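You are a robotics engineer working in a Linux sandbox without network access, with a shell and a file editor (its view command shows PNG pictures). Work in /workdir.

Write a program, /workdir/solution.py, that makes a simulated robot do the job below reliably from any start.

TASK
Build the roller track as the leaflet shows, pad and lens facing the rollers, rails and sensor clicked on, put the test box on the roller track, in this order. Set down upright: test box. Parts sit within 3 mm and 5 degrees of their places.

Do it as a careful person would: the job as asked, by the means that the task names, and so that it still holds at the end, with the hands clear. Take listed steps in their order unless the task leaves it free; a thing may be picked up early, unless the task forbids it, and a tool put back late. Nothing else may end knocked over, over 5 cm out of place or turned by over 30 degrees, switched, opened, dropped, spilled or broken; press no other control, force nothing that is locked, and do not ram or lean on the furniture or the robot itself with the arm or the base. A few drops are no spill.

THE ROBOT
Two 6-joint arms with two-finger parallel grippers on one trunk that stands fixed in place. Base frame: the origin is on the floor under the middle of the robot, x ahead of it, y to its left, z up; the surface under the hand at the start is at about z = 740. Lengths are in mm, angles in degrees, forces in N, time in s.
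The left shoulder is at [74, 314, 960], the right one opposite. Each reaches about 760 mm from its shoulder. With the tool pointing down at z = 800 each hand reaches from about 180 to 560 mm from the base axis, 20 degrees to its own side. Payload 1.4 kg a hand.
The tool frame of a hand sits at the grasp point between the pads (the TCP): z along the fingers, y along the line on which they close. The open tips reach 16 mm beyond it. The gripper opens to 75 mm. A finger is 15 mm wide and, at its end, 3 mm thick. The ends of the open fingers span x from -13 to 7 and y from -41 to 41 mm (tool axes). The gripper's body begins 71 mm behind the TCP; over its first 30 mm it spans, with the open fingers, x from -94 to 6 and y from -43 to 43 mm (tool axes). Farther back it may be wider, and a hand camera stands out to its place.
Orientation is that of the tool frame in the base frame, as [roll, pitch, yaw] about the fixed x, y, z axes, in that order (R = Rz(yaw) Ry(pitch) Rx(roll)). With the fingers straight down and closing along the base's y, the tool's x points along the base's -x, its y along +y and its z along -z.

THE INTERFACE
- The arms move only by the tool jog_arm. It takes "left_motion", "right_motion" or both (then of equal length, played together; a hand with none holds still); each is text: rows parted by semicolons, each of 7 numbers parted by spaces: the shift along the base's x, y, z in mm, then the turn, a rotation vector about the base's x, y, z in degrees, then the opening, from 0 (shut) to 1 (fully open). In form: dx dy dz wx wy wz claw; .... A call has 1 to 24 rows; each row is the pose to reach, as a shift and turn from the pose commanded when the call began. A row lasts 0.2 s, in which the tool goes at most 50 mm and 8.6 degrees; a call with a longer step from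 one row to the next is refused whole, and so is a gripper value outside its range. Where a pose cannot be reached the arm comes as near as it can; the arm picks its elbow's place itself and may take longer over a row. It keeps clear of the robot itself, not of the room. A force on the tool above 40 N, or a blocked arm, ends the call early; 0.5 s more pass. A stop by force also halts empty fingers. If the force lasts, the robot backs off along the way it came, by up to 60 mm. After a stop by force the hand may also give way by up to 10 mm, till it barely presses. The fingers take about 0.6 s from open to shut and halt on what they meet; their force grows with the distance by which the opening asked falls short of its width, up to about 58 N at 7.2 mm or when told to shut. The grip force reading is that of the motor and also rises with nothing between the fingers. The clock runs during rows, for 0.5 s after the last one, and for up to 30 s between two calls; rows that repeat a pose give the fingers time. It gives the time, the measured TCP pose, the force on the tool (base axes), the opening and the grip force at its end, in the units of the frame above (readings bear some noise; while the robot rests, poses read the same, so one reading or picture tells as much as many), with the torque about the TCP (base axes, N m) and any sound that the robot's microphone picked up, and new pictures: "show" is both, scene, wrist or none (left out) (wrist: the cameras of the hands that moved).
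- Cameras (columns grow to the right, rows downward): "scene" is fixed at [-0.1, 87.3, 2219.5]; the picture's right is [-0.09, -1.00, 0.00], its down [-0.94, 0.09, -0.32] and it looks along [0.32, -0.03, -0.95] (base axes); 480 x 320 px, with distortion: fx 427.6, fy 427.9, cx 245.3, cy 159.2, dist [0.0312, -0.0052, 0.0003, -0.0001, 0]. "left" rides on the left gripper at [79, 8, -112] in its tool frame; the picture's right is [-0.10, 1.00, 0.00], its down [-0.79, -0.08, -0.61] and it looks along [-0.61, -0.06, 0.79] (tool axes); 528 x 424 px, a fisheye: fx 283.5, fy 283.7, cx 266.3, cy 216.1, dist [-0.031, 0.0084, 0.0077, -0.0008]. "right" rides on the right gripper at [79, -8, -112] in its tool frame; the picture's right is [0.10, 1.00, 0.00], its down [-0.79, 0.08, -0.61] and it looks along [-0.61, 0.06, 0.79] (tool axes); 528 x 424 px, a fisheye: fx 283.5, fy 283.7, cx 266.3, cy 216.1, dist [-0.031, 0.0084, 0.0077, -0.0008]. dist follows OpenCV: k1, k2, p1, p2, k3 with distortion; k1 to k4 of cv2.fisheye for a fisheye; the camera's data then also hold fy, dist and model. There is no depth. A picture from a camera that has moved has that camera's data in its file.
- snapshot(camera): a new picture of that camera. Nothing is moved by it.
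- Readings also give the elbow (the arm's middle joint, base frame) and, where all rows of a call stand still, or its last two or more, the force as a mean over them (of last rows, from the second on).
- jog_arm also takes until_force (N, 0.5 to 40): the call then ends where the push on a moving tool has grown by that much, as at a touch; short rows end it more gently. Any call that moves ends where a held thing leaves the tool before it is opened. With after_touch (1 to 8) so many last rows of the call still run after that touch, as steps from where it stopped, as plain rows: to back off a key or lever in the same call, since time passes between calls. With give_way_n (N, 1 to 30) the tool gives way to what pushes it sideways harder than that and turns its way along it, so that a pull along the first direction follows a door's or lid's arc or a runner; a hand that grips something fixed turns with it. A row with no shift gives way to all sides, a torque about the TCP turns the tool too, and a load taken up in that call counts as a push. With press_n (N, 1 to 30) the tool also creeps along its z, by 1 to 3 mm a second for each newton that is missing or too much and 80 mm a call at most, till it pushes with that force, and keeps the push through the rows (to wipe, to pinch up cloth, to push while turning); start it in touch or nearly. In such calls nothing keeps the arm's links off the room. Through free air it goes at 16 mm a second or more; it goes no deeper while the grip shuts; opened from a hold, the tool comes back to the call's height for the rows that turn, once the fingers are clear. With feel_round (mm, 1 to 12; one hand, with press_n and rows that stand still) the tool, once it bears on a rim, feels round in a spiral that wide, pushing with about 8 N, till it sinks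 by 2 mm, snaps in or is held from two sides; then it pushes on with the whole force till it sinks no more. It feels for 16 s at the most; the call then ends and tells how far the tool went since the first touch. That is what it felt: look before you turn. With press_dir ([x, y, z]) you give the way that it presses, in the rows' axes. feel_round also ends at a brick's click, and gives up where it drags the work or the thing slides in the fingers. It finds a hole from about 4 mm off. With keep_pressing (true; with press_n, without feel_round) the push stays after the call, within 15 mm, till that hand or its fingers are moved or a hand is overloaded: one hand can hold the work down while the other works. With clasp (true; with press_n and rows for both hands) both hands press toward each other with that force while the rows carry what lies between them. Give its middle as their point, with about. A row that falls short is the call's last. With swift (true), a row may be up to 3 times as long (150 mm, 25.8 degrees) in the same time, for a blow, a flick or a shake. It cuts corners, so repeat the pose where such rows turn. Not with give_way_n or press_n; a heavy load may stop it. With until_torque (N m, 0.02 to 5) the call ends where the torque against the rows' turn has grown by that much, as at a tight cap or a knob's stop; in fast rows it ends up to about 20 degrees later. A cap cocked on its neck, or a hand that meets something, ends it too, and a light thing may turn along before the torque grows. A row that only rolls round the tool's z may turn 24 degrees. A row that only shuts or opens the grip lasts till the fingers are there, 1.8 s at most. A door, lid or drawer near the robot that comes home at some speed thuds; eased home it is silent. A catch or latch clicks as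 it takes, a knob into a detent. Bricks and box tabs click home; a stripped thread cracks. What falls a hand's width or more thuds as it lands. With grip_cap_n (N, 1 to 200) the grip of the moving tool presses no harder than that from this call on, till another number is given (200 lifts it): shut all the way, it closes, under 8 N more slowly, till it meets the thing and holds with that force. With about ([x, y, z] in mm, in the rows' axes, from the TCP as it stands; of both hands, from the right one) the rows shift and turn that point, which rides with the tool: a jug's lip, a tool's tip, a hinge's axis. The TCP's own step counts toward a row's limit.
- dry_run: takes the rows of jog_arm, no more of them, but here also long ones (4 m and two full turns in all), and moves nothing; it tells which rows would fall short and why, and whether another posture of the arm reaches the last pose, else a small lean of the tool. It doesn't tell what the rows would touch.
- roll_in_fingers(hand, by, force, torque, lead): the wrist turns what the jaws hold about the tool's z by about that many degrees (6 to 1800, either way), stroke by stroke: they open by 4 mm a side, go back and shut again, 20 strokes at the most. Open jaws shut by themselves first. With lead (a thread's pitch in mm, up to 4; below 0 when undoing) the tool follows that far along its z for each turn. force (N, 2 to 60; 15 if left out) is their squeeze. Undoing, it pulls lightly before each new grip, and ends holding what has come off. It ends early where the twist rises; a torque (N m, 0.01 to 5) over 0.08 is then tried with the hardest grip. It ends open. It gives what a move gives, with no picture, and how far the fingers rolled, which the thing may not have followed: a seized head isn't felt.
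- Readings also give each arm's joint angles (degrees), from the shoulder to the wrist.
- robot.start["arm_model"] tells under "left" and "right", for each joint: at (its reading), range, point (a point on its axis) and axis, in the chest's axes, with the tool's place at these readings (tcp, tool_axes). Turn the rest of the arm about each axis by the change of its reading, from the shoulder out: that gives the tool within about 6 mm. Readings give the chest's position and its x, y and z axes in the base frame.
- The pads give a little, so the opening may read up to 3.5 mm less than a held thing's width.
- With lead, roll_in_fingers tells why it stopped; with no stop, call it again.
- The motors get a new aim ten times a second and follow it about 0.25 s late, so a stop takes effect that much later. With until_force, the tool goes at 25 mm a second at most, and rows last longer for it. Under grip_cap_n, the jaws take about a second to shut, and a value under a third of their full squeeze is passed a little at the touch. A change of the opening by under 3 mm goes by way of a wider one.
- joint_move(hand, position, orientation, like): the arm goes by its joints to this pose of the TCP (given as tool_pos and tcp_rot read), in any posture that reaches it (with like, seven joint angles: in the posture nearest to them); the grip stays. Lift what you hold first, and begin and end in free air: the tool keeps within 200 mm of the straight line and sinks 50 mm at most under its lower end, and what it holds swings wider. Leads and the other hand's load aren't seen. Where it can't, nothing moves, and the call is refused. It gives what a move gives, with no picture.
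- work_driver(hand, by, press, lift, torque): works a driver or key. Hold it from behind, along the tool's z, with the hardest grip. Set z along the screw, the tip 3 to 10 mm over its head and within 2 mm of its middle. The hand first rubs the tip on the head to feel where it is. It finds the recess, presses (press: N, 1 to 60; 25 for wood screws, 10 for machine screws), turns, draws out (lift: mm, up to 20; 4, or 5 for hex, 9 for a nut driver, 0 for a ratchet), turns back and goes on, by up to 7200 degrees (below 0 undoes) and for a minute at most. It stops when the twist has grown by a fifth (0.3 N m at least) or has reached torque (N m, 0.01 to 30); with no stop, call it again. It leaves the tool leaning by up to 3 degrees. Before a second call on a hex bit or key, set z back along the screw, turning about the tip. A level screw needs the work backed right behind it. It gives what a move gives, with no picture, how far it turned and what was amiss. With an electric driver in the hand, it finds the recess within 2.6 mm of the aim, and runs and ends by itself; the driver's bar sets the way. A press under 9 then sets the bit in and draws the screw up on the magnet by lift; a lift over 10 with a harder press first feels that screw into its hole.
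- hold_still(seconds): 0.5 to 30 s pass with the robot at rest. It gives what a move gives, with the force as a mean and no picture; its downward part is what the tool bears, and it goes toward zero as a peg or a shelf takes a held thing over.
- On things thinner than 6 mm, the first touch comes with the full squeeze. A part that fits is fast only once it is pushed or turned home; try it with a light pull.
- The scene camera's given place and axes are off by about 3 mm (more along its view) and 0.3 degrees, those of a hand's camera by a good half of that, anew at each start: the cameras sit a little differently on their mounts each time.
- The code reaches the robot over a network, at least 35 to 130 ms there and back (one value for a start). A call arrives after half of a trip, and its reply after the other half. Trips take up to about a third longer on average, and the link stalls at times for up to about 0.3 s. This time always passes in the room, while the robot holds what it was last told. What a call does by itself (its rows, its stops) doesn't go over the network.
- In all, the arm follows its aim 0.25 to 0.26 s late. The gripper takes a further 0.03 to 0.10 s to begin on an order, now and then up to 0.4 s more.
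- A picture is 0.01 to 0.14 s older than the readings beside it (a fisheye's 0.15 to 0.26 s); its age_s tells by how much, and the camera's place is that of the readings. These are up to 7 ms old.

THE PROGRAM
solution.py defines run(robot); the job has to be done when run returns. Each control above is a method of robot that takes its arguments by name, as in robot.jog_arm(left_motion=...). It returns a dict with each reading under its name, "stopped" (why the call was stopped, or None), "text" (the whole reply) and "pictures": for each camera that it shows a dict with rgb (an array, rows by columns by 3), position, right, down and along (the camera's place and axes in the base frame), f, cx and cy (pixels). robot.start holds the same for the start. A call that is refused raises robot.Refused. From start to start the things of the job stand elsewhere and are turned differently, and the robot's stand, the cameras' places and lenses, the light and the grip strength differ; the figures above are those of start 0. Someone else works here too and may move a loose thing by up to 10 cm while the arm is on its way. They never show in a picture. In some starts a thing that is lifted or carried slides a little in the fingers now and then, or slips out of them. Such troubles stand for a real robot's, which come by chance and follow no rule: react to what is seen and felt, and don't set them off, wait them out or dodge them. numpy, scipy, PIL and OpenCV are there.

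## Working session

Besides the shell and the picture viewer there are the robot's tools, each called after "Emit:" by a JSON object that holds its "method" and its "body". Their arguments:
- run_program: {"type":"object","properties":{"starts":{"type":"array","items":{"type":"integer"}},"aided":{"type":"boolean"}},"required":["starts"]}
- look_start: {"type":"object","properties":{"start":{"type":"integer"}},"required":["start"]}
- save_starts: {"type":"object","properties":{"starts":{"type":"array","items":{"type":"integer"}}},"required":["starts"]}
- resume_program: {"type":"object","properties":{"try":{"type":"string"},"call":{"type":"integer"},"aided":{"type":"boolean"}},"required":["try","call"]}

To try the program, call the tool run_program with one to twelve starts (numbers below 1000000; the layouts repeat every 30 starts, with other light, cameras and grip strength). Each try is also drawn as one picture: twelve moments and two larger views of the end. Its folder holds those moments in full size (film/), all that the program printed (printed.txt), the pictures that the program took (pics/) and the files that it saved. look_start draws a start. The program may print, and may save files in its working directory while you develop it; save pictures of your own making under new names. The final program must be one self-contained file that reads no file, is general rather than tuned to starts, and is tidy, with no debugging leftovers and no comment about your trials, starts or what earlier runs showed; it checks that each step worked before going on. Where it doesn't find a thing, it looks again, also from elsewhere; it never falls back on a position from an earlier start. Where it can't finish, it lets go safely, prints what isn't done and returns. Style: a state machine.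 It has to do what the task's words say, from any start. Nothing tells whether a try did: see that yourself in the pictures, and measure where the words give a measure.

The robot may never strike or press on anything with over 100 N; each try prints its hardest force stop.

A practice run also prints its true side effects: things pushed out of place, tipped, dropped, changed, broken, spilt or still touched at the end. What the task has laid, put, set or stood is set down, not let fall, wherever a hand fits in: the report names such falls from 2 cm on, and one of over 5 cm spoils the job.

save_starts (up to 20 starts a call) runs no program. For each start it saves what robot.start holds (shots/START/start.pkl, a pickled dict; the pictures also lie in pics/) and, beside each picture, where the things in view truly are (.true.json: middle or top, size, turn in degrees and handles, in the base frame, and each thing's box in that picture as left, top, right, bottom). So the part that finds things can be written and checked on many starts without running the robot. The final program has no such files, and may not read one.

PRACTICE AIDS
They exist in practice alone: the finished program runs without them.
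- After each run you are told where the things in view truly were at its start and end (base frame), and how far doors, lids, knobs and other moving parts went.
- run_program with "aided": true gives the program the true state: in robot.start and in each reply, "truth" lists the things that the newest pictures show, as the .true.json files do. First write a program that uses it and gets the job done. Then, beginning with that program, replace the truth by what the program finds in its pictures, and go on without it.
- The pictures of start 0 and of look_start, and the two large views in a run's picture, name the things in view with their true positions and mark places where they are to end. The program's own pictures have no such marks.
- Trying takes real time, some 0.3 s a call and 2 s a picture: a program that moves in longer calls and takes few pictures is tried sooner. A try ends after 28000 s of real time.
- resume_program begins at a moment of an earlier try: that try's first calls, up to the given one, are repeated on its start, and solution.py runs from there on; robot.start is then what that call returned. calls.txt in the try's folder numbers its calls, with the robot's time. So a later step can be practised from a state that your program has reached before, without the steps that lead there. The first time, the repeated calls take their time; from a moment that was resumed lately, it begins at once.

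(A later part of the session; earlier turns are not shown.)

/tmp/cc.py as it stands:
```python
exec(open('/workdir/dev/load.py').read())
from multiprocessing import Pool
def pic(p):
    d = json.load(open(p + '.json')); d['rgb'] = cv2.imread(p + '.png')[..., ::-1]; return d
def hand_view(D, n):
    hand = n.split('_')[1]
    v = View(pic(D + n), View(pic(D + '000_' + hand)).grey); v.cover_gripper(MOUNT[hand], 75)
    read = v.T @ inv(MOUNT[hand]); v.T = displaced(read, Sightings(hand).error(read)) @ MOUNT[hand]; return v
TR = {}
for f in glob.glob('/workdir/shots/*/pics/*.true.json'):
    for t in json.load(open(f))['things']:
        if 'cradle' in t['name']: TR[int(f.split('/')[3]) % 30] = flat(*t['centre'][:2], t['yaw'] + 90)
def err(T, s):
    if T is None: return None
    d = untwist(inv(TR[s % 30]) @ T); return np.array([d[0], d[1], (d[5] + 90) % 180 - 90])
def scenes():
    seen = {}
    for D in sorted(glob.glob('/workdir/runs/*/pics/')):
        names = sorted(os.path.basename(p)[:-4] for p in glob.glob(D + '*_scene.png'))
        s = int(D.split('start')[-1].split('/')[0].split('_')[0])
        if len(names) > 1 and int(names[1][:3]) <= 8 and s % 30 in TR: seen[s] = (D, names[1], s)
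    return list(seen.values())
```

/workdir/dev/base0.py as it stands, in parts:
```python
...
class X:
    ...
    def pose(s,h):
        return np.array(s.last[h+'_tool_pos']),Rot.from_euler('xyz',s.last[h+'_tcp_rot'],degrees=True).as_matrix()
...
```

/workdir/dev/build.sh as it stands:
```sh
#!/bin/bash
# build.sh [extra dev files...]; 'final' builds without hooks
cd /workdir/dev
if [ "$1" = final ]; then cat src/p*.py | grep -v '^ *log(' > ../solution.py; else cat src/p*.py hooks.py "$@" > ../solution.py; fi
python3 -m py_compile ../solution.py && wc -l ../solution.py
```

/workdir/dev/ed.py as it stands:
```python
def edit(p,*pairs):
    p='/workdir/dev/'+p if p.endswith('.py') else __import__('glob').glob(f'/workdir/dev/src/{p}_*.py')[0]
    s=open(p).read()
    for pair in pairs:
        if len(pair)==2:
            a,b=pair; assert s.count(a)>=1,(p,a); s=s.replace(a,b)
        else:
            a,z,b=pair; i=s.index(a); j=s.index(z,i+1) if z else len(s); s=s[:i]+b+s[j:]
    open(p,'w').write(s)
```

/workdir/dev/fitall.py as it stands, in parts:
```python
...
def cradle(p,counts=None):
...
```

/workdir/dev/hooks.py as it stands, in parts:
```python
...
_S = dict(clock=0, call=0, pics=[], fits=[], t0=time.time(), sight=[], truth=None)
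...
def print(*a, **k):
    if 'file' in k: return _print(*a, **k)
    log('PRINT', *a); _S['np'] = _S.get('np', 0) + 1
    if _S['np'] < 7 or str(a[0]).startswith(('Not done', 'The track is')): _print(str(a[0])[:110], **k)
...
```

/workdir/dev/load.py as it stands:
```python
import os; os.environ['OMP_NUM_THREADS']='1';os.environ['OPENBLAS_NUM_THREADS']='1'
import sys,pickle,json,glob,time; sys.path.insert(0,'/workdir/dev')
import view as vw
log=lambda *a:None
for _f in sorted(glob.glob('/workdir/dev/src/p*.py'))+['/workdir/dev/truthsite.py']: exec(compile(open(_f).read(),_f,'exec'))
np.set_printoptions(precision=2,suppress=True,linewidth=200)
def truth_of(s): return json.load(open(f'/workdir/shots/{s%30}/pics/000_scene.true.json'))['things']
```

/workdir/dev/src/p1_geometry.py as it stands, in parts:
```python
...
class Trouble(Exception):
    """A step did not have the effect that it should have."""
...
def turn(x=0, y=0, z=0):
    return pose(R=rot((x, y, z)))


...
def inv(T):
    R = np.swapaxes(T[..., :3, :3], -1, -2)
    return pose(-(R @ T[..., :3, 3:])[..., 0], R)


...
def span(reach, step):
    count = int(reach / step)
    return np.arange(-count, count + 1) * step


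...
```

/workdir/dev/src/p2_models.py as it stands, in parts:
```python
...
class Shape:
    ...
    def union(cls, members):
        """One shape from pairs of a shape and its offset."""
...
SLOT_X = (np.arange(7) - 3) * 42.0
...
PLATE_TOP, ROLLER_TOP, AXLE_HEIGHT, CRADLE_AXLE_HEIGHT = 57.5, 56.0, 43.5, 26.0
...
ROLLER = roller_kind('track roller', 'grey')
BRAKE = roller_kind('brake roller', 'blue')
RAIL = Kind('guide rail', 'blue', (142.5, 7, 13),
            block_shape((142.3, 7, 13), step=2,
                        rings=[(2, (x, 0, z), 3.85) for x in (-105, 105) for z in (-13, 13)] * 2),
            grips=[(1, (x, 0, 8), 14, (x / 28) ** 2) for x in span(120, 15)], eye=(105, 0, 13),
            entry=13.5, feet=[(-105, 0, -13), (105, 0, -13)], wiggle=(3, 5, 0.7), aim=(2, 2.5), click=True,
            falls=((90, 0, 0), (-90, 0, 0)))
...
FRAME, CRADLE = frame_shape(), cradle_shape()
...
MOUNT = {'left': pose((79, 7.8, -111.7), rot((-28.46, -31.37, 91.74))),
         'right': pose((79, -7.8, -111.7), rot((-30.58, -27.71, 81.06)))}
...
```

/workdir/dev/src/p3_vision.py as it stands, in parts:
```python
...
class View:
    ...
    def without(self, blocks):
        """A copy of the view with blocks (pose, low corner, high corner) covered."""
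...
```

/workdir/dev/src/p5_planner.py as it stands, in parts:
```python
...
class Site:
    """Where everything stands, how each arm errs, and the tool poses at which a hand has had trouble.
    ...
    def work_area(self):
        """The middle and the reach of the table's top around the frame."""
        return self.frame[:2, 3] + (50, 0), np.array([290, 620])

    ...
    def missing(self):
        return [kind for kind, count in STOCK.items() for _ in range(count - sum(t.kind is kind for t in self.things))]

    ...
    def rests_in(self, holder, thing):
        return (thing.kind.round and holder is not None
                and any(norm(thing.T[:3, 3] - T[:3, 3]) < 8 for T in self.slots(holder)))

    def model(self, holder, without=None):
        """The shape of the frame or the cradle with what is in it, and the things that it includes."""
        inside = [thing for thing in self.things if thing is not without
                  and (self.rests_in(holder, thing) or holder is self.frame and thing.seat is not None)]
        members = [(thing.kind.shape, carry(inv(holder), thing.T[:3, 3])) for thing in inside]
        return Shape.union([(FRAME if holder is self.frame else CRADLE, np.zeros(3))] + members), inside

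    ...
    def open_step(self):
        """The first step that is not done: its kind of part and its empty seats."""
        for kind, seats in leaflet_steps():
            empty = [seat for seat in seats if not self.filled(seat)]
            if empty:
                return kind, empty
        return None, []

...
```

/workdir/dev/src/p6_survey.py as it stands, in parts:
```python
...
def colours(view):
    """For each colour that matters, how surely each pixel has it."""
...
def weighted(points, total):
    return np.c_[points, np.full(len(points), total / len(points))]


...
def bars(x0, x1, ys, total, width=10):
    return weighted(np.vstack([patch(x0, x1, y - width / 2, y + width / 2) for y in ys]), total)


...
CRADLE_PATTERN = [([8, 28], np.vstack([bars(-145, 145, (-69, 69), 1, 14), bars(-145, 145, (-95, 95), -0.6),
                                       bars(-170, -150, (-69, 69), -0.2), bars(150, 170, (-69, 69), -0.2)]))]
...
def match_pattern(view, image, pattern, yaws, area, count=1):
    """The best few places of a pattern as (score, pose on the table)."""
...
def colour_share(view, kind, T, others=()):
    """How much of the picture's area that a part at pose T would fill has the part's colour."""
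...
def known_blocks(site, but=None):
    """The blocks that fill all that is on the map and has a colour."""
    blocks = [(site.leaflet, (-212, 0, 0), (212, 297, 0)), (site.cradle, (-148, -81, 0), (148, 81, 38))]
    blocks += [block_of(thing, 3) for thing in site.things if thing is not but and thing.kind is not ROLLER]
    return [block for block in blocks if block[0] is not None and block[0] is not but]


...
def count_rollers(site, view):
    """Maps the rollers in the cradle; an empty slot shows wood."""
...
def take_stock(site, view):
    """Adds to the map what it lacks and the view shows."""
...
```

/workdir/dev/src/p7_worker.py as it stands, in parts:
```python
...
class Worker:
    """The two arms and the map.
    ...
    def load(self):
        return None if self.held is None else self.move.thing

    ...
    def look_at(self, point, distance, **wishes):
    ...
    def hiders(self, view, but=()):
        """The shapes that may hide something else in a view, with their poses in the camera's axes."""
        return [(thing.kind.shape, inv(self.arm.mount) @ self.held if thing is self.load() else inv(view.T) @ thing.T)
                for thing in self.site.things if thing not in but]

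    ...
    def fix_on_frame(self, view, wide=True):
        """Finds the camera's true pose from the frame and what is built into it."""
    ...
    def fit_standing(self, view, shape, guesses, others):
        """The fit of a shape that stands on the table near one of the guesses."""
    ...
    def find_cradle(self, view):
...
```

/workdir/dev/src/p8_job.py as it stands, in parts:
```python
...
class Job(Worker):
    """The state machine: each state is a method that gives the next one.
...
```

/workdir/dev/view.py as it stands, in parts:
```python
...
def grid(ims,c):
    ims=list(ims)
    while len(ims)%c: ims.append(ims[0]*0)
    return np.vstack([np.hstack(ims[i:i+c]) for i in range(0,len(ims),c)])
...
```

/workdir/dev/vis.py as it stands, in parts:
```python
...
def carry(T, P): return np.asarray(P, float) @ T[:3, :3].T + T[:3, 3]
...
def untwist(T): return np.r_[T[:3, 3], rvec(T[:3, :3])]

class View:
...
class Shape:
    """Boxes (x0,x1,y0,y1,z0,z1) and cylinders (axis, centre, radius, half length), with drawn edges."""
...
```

```bash
cd /workdir/dev && cat > /tmp/c7.py <<'EOF'
exec(open('/tmp/cc.py').read())
def one(a):
    D, n, s, frame, leaflet = a
    T = TR[s % 30]
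    if T[0, 0] < 0: T = T @ turn(z=180)
    for p in sorted(glob.glob(D + '*.json')):
        m = os.path.basename(p)[:-5]; d = json.load(open(p))
        if 'scene' in m or 'true' in m or int(m[:3]) < 12: continue
        P, A = np.array(d['position']), np.array(d['along']); hit = P + A * (770 - P[2]) / A[2]
        tcp = (pose(P, np.array([d['right'], d['down'], d['along']]).T) @ inv(MOUNT[m[4:]]))[:3, 3]; l = carry(inv(T), tcp)
        if abs(l[0]) < 150 and abs(l[1]) < 70 and tcp[2] < 880: break
    else: return None
    view = hand_view(D, m); t0 = time.time()
    shape = Shape.union([(CRADLE, np.zeros(3))] + [(ROLLER.shape, np.array((x, 0, CRADLE_AXLE_HEIGHT))) for x in SLOT_X])
    fits = [Worker.fit_standing(None, view, shape, [T @ pose((x, 0, 0))], []) for x in (0, -42, 42)]
    return s, np.array([(f.share, f.count, colour_share(view, BRAKE, view.T @ f.M @ pose((SLOT_X[2], 0, 26))), carry(inv(T), (view.T @ f.M)[:3, 3])[0]) for f in fits]), time.time() - t0
if __name__ == '__main__':
    R = [r for r in Pool(2).map(one, pickle.load(open('/tmp/sc.pkl', 'rb'))) if r]
    pickle.dump(R, open('/tmp/c7.pkl', 'wb')); print(len(R), np.mean([r[2] for r in R]))
    for name, key in (('share', lambda o: o[:, 0]), ('matched', lambda o: o[:, 0] * o[:, 1]), ('sq', lambda o: o[:, 0] ** 2 * o[:, 1])):
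        rows = []
        for s, o, _ in R:
            ok = o[:, 2] > 0.5; k = key(o)
            rows.append((k[ok].max() / k[~ok].max() if ok.any() else 0, s))
        print(name, [(round(float(a), 2), b) for a, b in sorted(rows)[:7]], np.median([r[0] for r in rows]))
    print('blue', np.sort([o[:, 2].max() for s, o, _ in R])[:5], np.sort([np.sort(o[:, 2])[1] for s, o, _ in R])[-5:])
EOF
time python3 /tmp/c7.py
```

```text
58 1.7762983379692867
share [(0.0, 327), (0.0, 336), (0.0, 36006), (0.0, 36057), (0.77, 335), (0.92, 306), (0.96, 224)] 1.1494878646092141
matched [(0.0, 327), (0.0, 336), (0.0, 36006), (0.0, 36057), (0.7, 335), (1.01, 372), (1.02, 342)] 1.1433087226650236
sq [(0.0, 327), (0.0, 336), (0.0, 36006), (0.0, 36057), (0.54, 335), (0.97, 306), (1.1, 372)] 1.3282024708049538
blue [0.04 0.38 0.4  0.45 0.53] [1. 1. 1. 1. 1.]
real	1m2.230s
user	1m41.169s
sys	0m3.493s
```

```bash
cd /workdir/dev && grep -n "^SLOT_X" src/* && cat > /tmp/e.py <<'EOF'
from ed import edit
edit('p6',
('''LEAFLET_SLANT = 55.0
''', '''def cradle_pattern(near):
    """Two wooden walls, of which the one that faces the camera has the weight near."""
    return [([8, 28], np.vstack([bars(-145, 145, [-69], near, 14), bars(-145, 145, [69], 1 - near, 14),
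                                 bars(-145, 145, (-95, 95), -0.6), bars(-170, -150, (-69, 69), -0.2),
                                 bars(150, 170, (-69, 69), -0.2)]))]


LEAFLET_SLANT = 55.0
'''),
('''CRADLE_PATTERN = [([8, 28], np.vstack([bars(-145, 145, (-69, 69), 1, 14), bars(-145, 145, (-95, 95), -0.6),
                                       bars(-170, -150, (-69, 69), -0.2), bars(150, 170, (-69, 69), -0.2)]))]
''', '''CRADLE_PATTERN = cradle_pattern(0.5)
FULL_CRADLE_PATTERN = cradle_pattern(0.7) + [([36], weighted(grid(SLOT_X, span(50, 2)), -0.3))]
'''),
('''    (score, T), = match_pattern(view, colours(view)['brown'], CRADLE_PATTERN, range(-90, 90, 4), area)
''', '''    """In a slanting view, the rollers of a full cradle hide its far wall."""
    found = (match_pattern(view, colours(view)['brown'], CRADLE_PATTERN, range(-90, 90, 4), area)
             + match_pattern(view, colours(view)['brown'], FULL_CRADLE_PATTERN, range(0, 360, 4), area))
    score, T = max(found, key=lambda result: result[0])
'''),
('''    if site.cradle is None or any(kind.round for kind in site.missing()):
''', '''    if site.cradle is None or site.lacks_rollers():
'''),
('''            site.things = [thing for thing in site.things if not site.rests_in(site.cradle, thing)]
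''', '''            site.forget_stored()
'''))
edit('p5',
('''    def slots(self, holder):
''', '''    def lacks_rollers(self):
        return any(kind.round for kind in self.missing())

    def forget_stored(self):
        self.things = [thing for thing in self.things if not self.rests_in(self.cradle, thing)]

    def slots(self, holder):
'''))
edit('p7',
('''    def find_cradle(self, view):
        site = self.site
        shape, inside = site.model(site.cradle, self.load())
        fit = self.fit_standing(view, shape, [site.cradle], self.hiders(view, inside))
''', '''    def find_cradle(self, view):
        """The edges also fit one slot off; the blue of the brake roller tells which fit is right."""
        site = self.site
        shape, inside = site.model(site.cradle, self.load())
        brakes = [inv(site.cradle) @ thing.T for thing in inside if thing.kind is BRAKE]

        def shows_blue(fit):
            return all(colour_share(view, BRAKE, view.T @ fit.M @ T) > 0.45 for T in brakes)

        fits = (self.fit_standing(view, shape, [site.cradle @ pose((x, 0, 0))], self.hiders(view, inside))
                for x in sorted(SLOT_X, key=abs)[:3])
        fit = next(fits)
        if not shows_blue(fit):
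            fit = next(filter(shows_blue, fits), fit)
            log('   NOT BLUE', untwist(inv(site.cradle) @ view.T @ fit.M))
'''),
('''            raise Trouble(f'the {kind.name} is not where it should be')
''', '''            raise Trouble(f'the {kind.name} is not where it should be')
        if kind is ROLLER and colour_share(view, BRAKE, T, others) > 0.6:
            raise Trouble('the brake roller is where a track roller should be')
'''),
('''    def fit_standing(self''', '''    def fix_hands(self):
        """Each hand looks at the frame once, so that what it sees afterwards agrees with the map."""
        for hand, arm in self.arms.items():
            if self.site.frame is not None and not arm.sightings.places:
                self.fix_on_frame(self.look_at(self.site.frame[:3, 3], 320, hands=[hand]))

    def fit_standing(self'''))
edit('p8',
('''        site.things, site.cradle = [t''', '''        roller_lost = before and site.lacks_rollers()
        site.things, site.cradle = [t'''),
('''        take_stock(site, view)
''', '''        take_stock(site, view)
        if roller_lost:
            site.forget_stored()    # the scene camera may have misread the cradle, so a hand counts again
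'''),
('''site.cradle is not None and any(kind.round for kind in site.missing()):''', '''site.cradle is not None and site.lacks_rollers():'''),
('''                    take_stock(site, self.look_at''', '''                    self.fix_hands()
                    take_stock(site, self.look_at'''),
('''        for hand, arm in self.arms.items():
            if not arm.sightings.places:
                self.fix_on_frame(self.look_at(site.frame[:3, 3], 320, hands=[hand]))
''', '''        self.fix_hands()
'''))
EOF
PYTHONPATH=.:$PYTHONPATH python3 /tmp/e.py && cat > /tmp/c8.py <<'EOF'
exec(open('/tmp/cc.py').read())
def one(a):
    D, n, s, frame, leaflet = a
    site = Site(); site.frame, site.leaflet = frame, leaflet; view = View(pic(D + n))
    site.cradle = find_cradle(view.without(known_blocks(site)), site.work_area())
    if site.cradle is None: return s, None, ''
    count_rollers(site, view)
    return s, err(site.cradle, s), ''.join(t.kind.name[0] for t in sorted(site.things, key=lambda t: t.T[0, 3]))
if __name__ == '__main__':
    R = Pool(2).map(one, pickle.load(open('/tmp/sc.pkl', 'rb')))
    print(np.percentile(abs(np.array([r[1] for r in R if r[1] is not None])), [50, 90, 100], axis=0))
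    print([r for r in R if r[2] != 'ttbtttt'])
    D = '/workdir/runs/050_start338/pics/'; s0 = Site(); take_stock(s0, View(pic(D + '004_scene')))
    for n in '010_left 014_left 236_scene 239_left 251_left 266_left 276_left'.split():
        s = copy.copy(s0); s.forget_stored(); s.cradle = None
        take_stock(s, View(pic(D + n)) if 'scene' in n else hand_view(D, n))
        print(n, err(s.cradle, 338), ''.join(t.kind.name[0] for t in s.things if t.kind.round))
EOF
time python3 /tmp/c8.py
```

```text
src/p2_models.py:93:SLOT_X = (np.arange(7) - 3) * 42.0
[[ 4.19  3.39  0.  ]
 [ 8.31  7.71  1.  ]
 [14.89 11.09  1.  ]]
[]
010_left [-29.59  22.7    2.  ] ttbtttt
014_left None 
236_scene [ 1.03 -8.35  0.  ] tt
239_left [-32.9   -4.03   0.  ] tt
251_left [-26.22  13.07   1.  ] tt
266_left [-26.22  13.07  -1.  ] tt
276_left [-40.82  -5.14   0.  ] tt
real	0m19.567s
user	0m29.934s
sys	0m2.089s
```

```bash
cd /workdir/dev && cat > wrongcradle.py <<'EOF'


_stock = take_stock
def take_stock(site, view):
    _stock(site, view); s = _S['start']
    if view.fisheye:
        log('PRINT hand cradle', site.cradle is not None and site.cradle[:2, 3], len(site.missing()))
        return
    first = not _S.get('surveyed'); _S['surveyed'] = True
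    stored = [t for t in site.things if site.rests_in(site.cradle, t)]
    if s in (400, 401) and first:
        D = site.cradle @ pose((-30 if s == 400 else 42, 0, 0)) @ inv(site.cradle)
        for t in stored: t.T = D @ t.T
        site.cradle = D @ site.cradle
    if s == 402 and first:
        site.forget_stored(); site.cradle = site.cradle @ pose((42 * np.sign(site.cradle[0, 0]), 0, 0)); count_rollers(site, view)
    if s == 368:
        site.forget_stored(); site.cradle = None
    if s == 404 and first:
        b = next(t for t in stored if t.kind is BRAKE); o = stored[3]; b.T, o.T = o.T, b.T
_choose = Job.choose
def _choose2(self):
    if self.site.open_step()[0] is RAIL: return self.finish
    return _choose(self)
Job.choose = _choose2
EOF
./build.sh wrongcradle.py
```

```text
2677 ../solution.py
```

Emit:
{"method": "run_program", "body": {"starts": [338,368,400,401,402,404]}}

```text
start 338: the program ran to its end; ended at 301 s after 214 calls; force stops 0; side effects: none; picture: runs/051_start338/film.png
truly, at the start (base frame, mm): track roller middle [293.0, 257.0, 766.0], turned 172.0 degrees; track roller middle [334.0, 252.0, 766.0], turned 172.0 degrees; track roller middle [418.0, 241.0, 766.0], turned 172.0 degrees; track roller middle [459.0, 235.0, 766.0], turned 172.0 degrees; track roller middle [501.0, 229.0, 766.0], turned 172.0 degrees; brake roller middle [376.0, 246.0, 766.0], turned 172.0 degrees; track roller middle [542.0, 224.0, 766.0], turned 172.0 degrees; end stop middle [301.0, -364.0, 771.0], turned -12.0 degrees; guide rail middle [242.0, -46.0, 753.0], turned 87.0 degrees; guide rail middle [293.0, -18.0, 753.0], turned -87.0 degrees; photo sensor middle [565.0, -260.0, 765.0], turned -38.0 degrees; test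 box middle [413.0, -504.0, 775.0], turned -46.0 degrees; roller track top [455.0, -41.0, 796.0], turned -90.0 degrees; roller cradle middle [417.0, 241.0, 754.0], turned -98.0 degrees
truly, at the end (base frame, mm): track roller middle [456.0, 85.0, 784.0], turned -90.0 degrees; track roller middle [454.0, -167.0, 784.0], turned -90.0 degrees; track roller middle [454.0, -83.0, 784.0], turned -90.0 degrees; track roller middle [454.0, -41.0, 784.0], turned -90.0 degrees; track roller middle [455.0, 1.0, 784.0], turned -90.0 degrees; brake roller middle [453.0, -125.0, 784.0], turned -90.0 degrees; track roller middle [454.0, 43.0, 784.0], turned 90.0 degrees; end stop middle [301.0, -364.0, 771.0], turned -12.0 degrees; guide rail middle [242.0, -46.0, 753.0], turned 87.0 degrees; guide rail middle [293.0, -18.0, 753.0], turned -87.0 degrees; photo sensor middle [565.0, -260.0, 765.0], turned -38.0 degrees; test box middle [413.0, -504.0, 775.0], turned -46.0 degrees; roller track top [455.0, -41.0, 796.0], turned -90.0 degrees
Not done: guide rail, guide rail, end stop, photo sensor, test box

start 368: the program ran to its end; ended at 334 s after 234 calls; force stops 0; side effects: none; picture: runs/051_start368/film.png
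truly, at the start (base frame, mm): track roller middle [293.0, 257.0, 766.0], turned 172.0 degrees; track roller middle [334.0, 251.0, 766.0], turned 172.0 degrees; track roller middle [418.0, 240.0, 766.0], turned 172.0 degrees; track roller middle [459.0, 235.0, 766.0], turned 172.0 degrees; track roller middle [501.0, 229.0, 766.0], turned 172.0 degrees; brake roller middle [376.0, 246.0, 766.0], turned 172.0 degrees; track roller middle [543.0, 224.0, 766.0], turned 172.0 degrees; end stop middle [301.0, -364.0, 771.0], turned -12.0 degrees; guide rail middle [242.0, -46.0, 753.0], turned 87.0 degrees; guide rail middle [293.0, -18.0, 753.0], turned -87.0 degrees; photo sensor middle [565.0, -260.0, 765.0], turned -38.0 degrees; test box middle [413.0, -504.0, 775.0], turned -46.0 degrees; roller track top [455.0, -41.0, 796.0], turned -90.0 degrees; roller cradle middle [417.0, 241.0, 754.0], turned -98.0 degrees
truly, at the end (base frame, mm): track roller middle [455.0, 85.0, 784.0], turned -90.0 degrees; track roller middle [454.0, 1.0, 784.0], turned 90.0 degrees; track roller middle [454.0, -41.0, 784.0], turned -90.0 degrees; track roller middle [454.0, -83.0, 784.0], turned -90.0 degrees; track roller middle [454.0, -167.0, 784.0], turned -90.0 degrees; brake roller middle [453.0, -125.0, 784.0], turned -90.0 degrees; track roller middle [455.0, 43.0, 784.0], turned -90.0 degrees; end stop middle [301.0, -364.0, 771.0], turned -12.0 degrees; guide rail middle [242.0, -46.0, 753.0], turned 87.0 degrees; guide rail middle [293.0, -18.0, 753.0], turned -87.0 degrees; photo sensor middle [565.0, -260.0, 765.0], turned -38.0 degrees; test box middle [413.0, -504.0, 775.0], turned -46.0 degrees; roller track top [455.0, -41.0, 796.0], turned -90.0 degrees
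Not done: guide rail, guide rail, end stop, photo sensor, test box

start 400: the program ran to its end; ended at 315 s after 213 calls; force stops 0; side effects: none; picture: runs/051_start400/film.png
truly, at the start (base frame, mm): track roller middle [395.0, 388.0, 766.0], turned -158.0 degrees; track roller middle [434.0, 403.0, 766.0], turned -158.0 degrees; track roller middle [512.0, 435.0, 766.0], turned -158.0 degrees; track roller middle [551.0, 450.0, 766.0], turned -158.0 degrees; track roller middle [590.0, 466.0, 766.0], turned -158.0 degrees; brake roller middle [473.0, 419.0, 766.0], turned -158.0 degrees; track roller middle [629.0, 481.0, 766.0], turned -158.0 degrees; end stop middle [463.0, -184.0, 771.0], turned 16.0 degrees; guide rail middle [305.0, -14.0, 753.0], turned -92.0 degrees; guide rail middle [369.0, 80.0, 753.0], turned -92.0 degrees; photo sensor middle [650.0, 37.0, 765.0], turned 175.0 degrees; test box middle [473.0, -366.0, 775.0], turned 163.0 degrees; roller track top [505.0, 109.0, 796.0], turned -90.0 degrees; roller cradle middle [511.0, 434.0, 754.0], turned -68.0 degrees
truly, at the end (base frame, mm): track roller middle [504.0, -17.0, 784.0], turned -90.0 degrees; track roller middle [505.0, 67.0, 784.0], turned -90.0 degrees; track roller middle [503.0, 109.0, 784.0], turned -90.0 degrees; track roller middle [505.0, 151.0, 784.0], turned 90.0 degrees; track roller middle [506.0, 193.0, 784.0], turned -90.0 degrees; brake roller middle [503.0, 25.0, 784.0], turned -90.0 degrees; track roller middle [505.0, 235.0, 784.0], turned 90.0 degrees; end stop middle [463.0, -184.0, 771.0], turned 16.0 degrees; guide rail middle [305.0, -14.0, 753.0], turned -92.0 degrees; guide rail middle [369.0, 80.0, 753.0], turned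 -92.0 degrees; photo sensor middle [650.0, 37.0, 765.0], turned 175.0 degrees; test box middle [473.0, -366.0, 775.0], turned 163.0 degrees; roller track top [505.0, 109.0, 796.0], turned -90.0 degrees
Not done: guide rail, guide rail, end stop, photo sensor, test box

start 401: the program ran to its end; ended at 331 s after 240 calls; force stops 0; side effects: none; picture: runs/051_start401/film.png
truly, at the start (base frame, mm): track roller middle [392.0, 365.0, 766.0], turned 157.0 degrees; track roller middle [430.0, 348.0, 766.0], turned 157.0 degrees; track roller middle [507.0, 315.0, 766.0], turned 157.0 degrees; track roller middle [546.0, 298.0, 766.0], turned 157.0 degrees; track roller middle [584.0, 281.0, 766.0], turned 157.0 degrees; brake roller middle [469.0, 331.0, 766.0], turned 157.0 degrees; track roller middle [623.0, 265.0, 766.0], turned 157.0 degrees; end stop middle [528.0, 13.0, 771.0], turned 7.0 degrees; guide rail middle [306.0, -7.0, 753.0], turned -91.0 degrees; guide rail middle [370.0, -65.0, 753.0], turned 78.0 degrees; photo sensor middle [532.0, -282.0, 765.0], turned -139.0 degrees; test box middle [580.0, -441.0, 775.0], turned -1.0 degrees; roller track top [505.0, 9.0, 796.0], turned -90.0 degrees; roller cradle middle [507.0, 315.0, 754.0], turned -113.0 degrees
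truly, at the end (base frame, mm): track roller middle [504.0, -117.0, 784.0], turned -90.0 degrees; track roller middle [504.0, -33.0, 784.0], turned -90.0 degrees; track roller middle [504.0, 9.0, 784.0], turned 90.0 degrees; track roller middle [504.0, 51.0, 784.0], turned -90.0 degrees; track roller middle [504.0, 93.0, 784.0], turned 90.0 degrees; brake roller middle [503.0, -75.0, 784.0], turned 90.0 degrees; track roller middle [504.0, 135.0, 784.0], turned 90.0 degrees; end stop middle [351.0, -342.0, 771.0], turned -30.0 degrees; guide rail middle [306.0, -7.0, 753.0], turned -91.0 degrees; guide rail middle [370.0, -65.0, 753.0], turned 78.0 degrees; photo sensor middle [532.0, -282.0, 765.0], turned -139.0 degrees; test box middle [580.0, -441.0, 775.0], turned -1.0 degrees; roller track top [505.0, 9.0, 796.0], turned -90.0 degrees
Not done: guide rail, guide rail, end stop, photo sensor, test box

start 402: the program ran to its end; ended at 438 s after 280 calls; force stops 0; side effects: none; picture: runs/051_start402/film.png
truly, at the start (base frame, mm): track roller middle [323.0, 171.0, 766.0], turned -180.0 degrees; track roller middle [365.0, 171.0, 766.0], turned -180.0 degrees; track roller middle [449.0, 171.0, 766.0], turned -180.0 degrees; track roller middle [491.0, 172.0, 766.0], turned -180.0 degrees; track roller middle [533.0, 172.0, 766.0], turned -180.0 degrees; brake roller middle [407.0, 171.0, 766.0], turned -180.0 degrees; track roller middle [575.0, 172.0, 766.0], turned -180.0 degrees; end stop middle [275.0, -497.0, 771.0], turned 144.0 degrees; guide rail middle [281.0, -69.0, 753.0], turned 73.0 degrees; guide rail middle [378.0, -387.0, 753.0], turned -177.0 degrees; photo sensor middle [671.0, -290.0, 765.0], turned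 -42.0 degrees; test box middle [466.0, -516.0, 775.0], turned 20.0 degrees; roller track top [455.0, -141.0, 796.0], turned -90.0 degrees; roller cradle middle [449.0, 171.0, 754.0], turned -90.0 degrees
truly, at the end (base frame, mm): track roller middle [454.0, -15.0, 784.0], turned -90.0 degrees; track roller middle [454.0, -267.0, 784.0], turned 90.0 degrees; track roller middle [454.0, -183.0, 784.0], turned -90.0 degrees; track roller middle [455.0, -141.0, 784.0], turned -90.0 degrees; track roller middle [454.0, -99.0, 784.0], turned -90.0 degrees; brake roller middle [453.0, -225.0, 784.0], turned 90.0 degrees; track roller middle [454.0, -57.0, 784.0], turned -90.0 degrees; end stop middle [275.0, -497.0, 771.0], turned 144.0 degrees; guide rail middle [281.0, -69.0, 753.0], turned 73.0 degrees; guide rail middle [378.0, -387.0, 753.0], turned -177.0 degrees; photo sensor middle [671.0, -290.0, 765.0], turned -42.0 degrees; test box middle [466.0, -516.0, 775.0], turned 20.0 degrees; roller track top [455.0, -141.0, 796.0], turned -90.0 degrees
grasp: the cradle is not where it was
approach: the cradle is not where it was
Not done: guide rail, guide rail, end stop, photo sensor, test box

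start 404: the program ran to its end; ended at 354 s after 248 calls; force stops 0; side effects: none; picture: runs/051_start404/film.png
truly, at the start (base frame, mm): track roller middle [414.0, 314.0, 766.0], turned -168.0 degrees; track roller middle [455.0, 323.0, 766.0], turned -168.0 degrees; track roller middle [537.0, 340.0, 766.0], turned -168.0 degrees; track roller middle [578.0, 349.0, 766.0], turned -168.0 degrees; track roller middle [619.0, 357.0, 766.0], turned -168.0 degrees; brake roller middle [496.0, 332.0, 766.0], turned -168.0 degrees; track roller middle [660.0, 366.0, 766.0], turned -168.0 degrees; end stop middle [569.0, -292.0, 771.0], turned -92.0 degrees; guide rail middle [248.0, 99.0, 753.0], turned -91.0 degrees; guide rail middle [326.0, 53.0, 753.0], turned -87.0 degrees; photo sensor middle [594.0, -196.0, 765.0], turned -171.0 degrees; test box middle [360.0, -306.0, 775.0], turned 69.0 degrees; roller track top [455.0, 9.0, 796.0], turned -90.0 degrees; roller cradle middle [536.0, 340.0, 754.0], turned -78.0 degrees
truly, at the end (base frame, mm): track roller middle [453.0, -33.0, 784.0], turned -90.0 degrees; track roller middle [454.0, -117.0, 784.0], turned -90.0 degrees; track roller middle [454.0, 9.0, 784.0], turned -90.0 degrees; track roller middle [454.0, 51.0, 784.0], turned -90.0 degrees; track roller middle [455.0, 93.0, 784.0], turned 90.0 degrees; brake roller middle [453.0, -75.0, 784.0], turned -90.0 degrees; track roller middle [456.0, 135.0, 784.0], turned 90.0 degrees; end stop middle [569.0, -292.0, 771.0], turned -92.0 degrees; guide rail middle [248.0, 99.0, 753.0], turned -91.0 degrees; guide rail middle [326.0, 53.0, 753.0], turned -87.0 degrees; photo sensor middle [594.0, -196.0, 765.0], turned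 -171.0 degrees; test box middle [360.0, -306.0, 775.0], turned 69.0 degrees; roller track top [455.0, 9.0, 796.0], turned -90.0 degrees
approach: the cradle is not where it was
Not done: guide rail, guide rail, end stop, photo sensor, test box
```

```bash
cd /workdir/dev && grep -E "NOT BLUE|PRINT" ../runs/051_start*/log.txt | sed -E 's/.*start([0-9]+).log.txt: *[0-9]+ +[0-9]+s/\1/' | grep -v "Not done" | cut -c1-110; ./build.sh final && python3 lint.py | tail -3; awk 'length>120' ../solution.py; cp ../solution.py keep/solution_052.py; rm -rf keep/src_052; cp -r src keep/src_052
```

```text
368 c15 p3 PRINT hand cradle False 7
368 c18 p4 PRINT hand cradle False 7
368 c22 p5 PRINT hand cradle [416.7 250.2] 0
401 c49 p10    NOT BLUE [-44.2   4.7  -2.7   0.2   0.7   0.1]
402 c117 p29 PRINT grasp: the cradle is not where it was
402 c190 p47 PRINT approach: the cradle is not where it was
402 c202 p49    NOT BLUE [-22.   -0.4  -1.9  -0.7   0.3  -0.8]
402 c211 p52 PRINT hand cradle [446.3 167.7] 0
404 c21 p5    NOT BLUE [41.6  0.  -1.5 -0.8 -1.6  0.1]
404 c78 p19 PRINT approach: the cradle is not where it was
404 c97 p24 PRINT hand cradle [525.4 346. ] 0
2567 ../solution.py
unused local pattern_scores spectrum
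undefined set()
```

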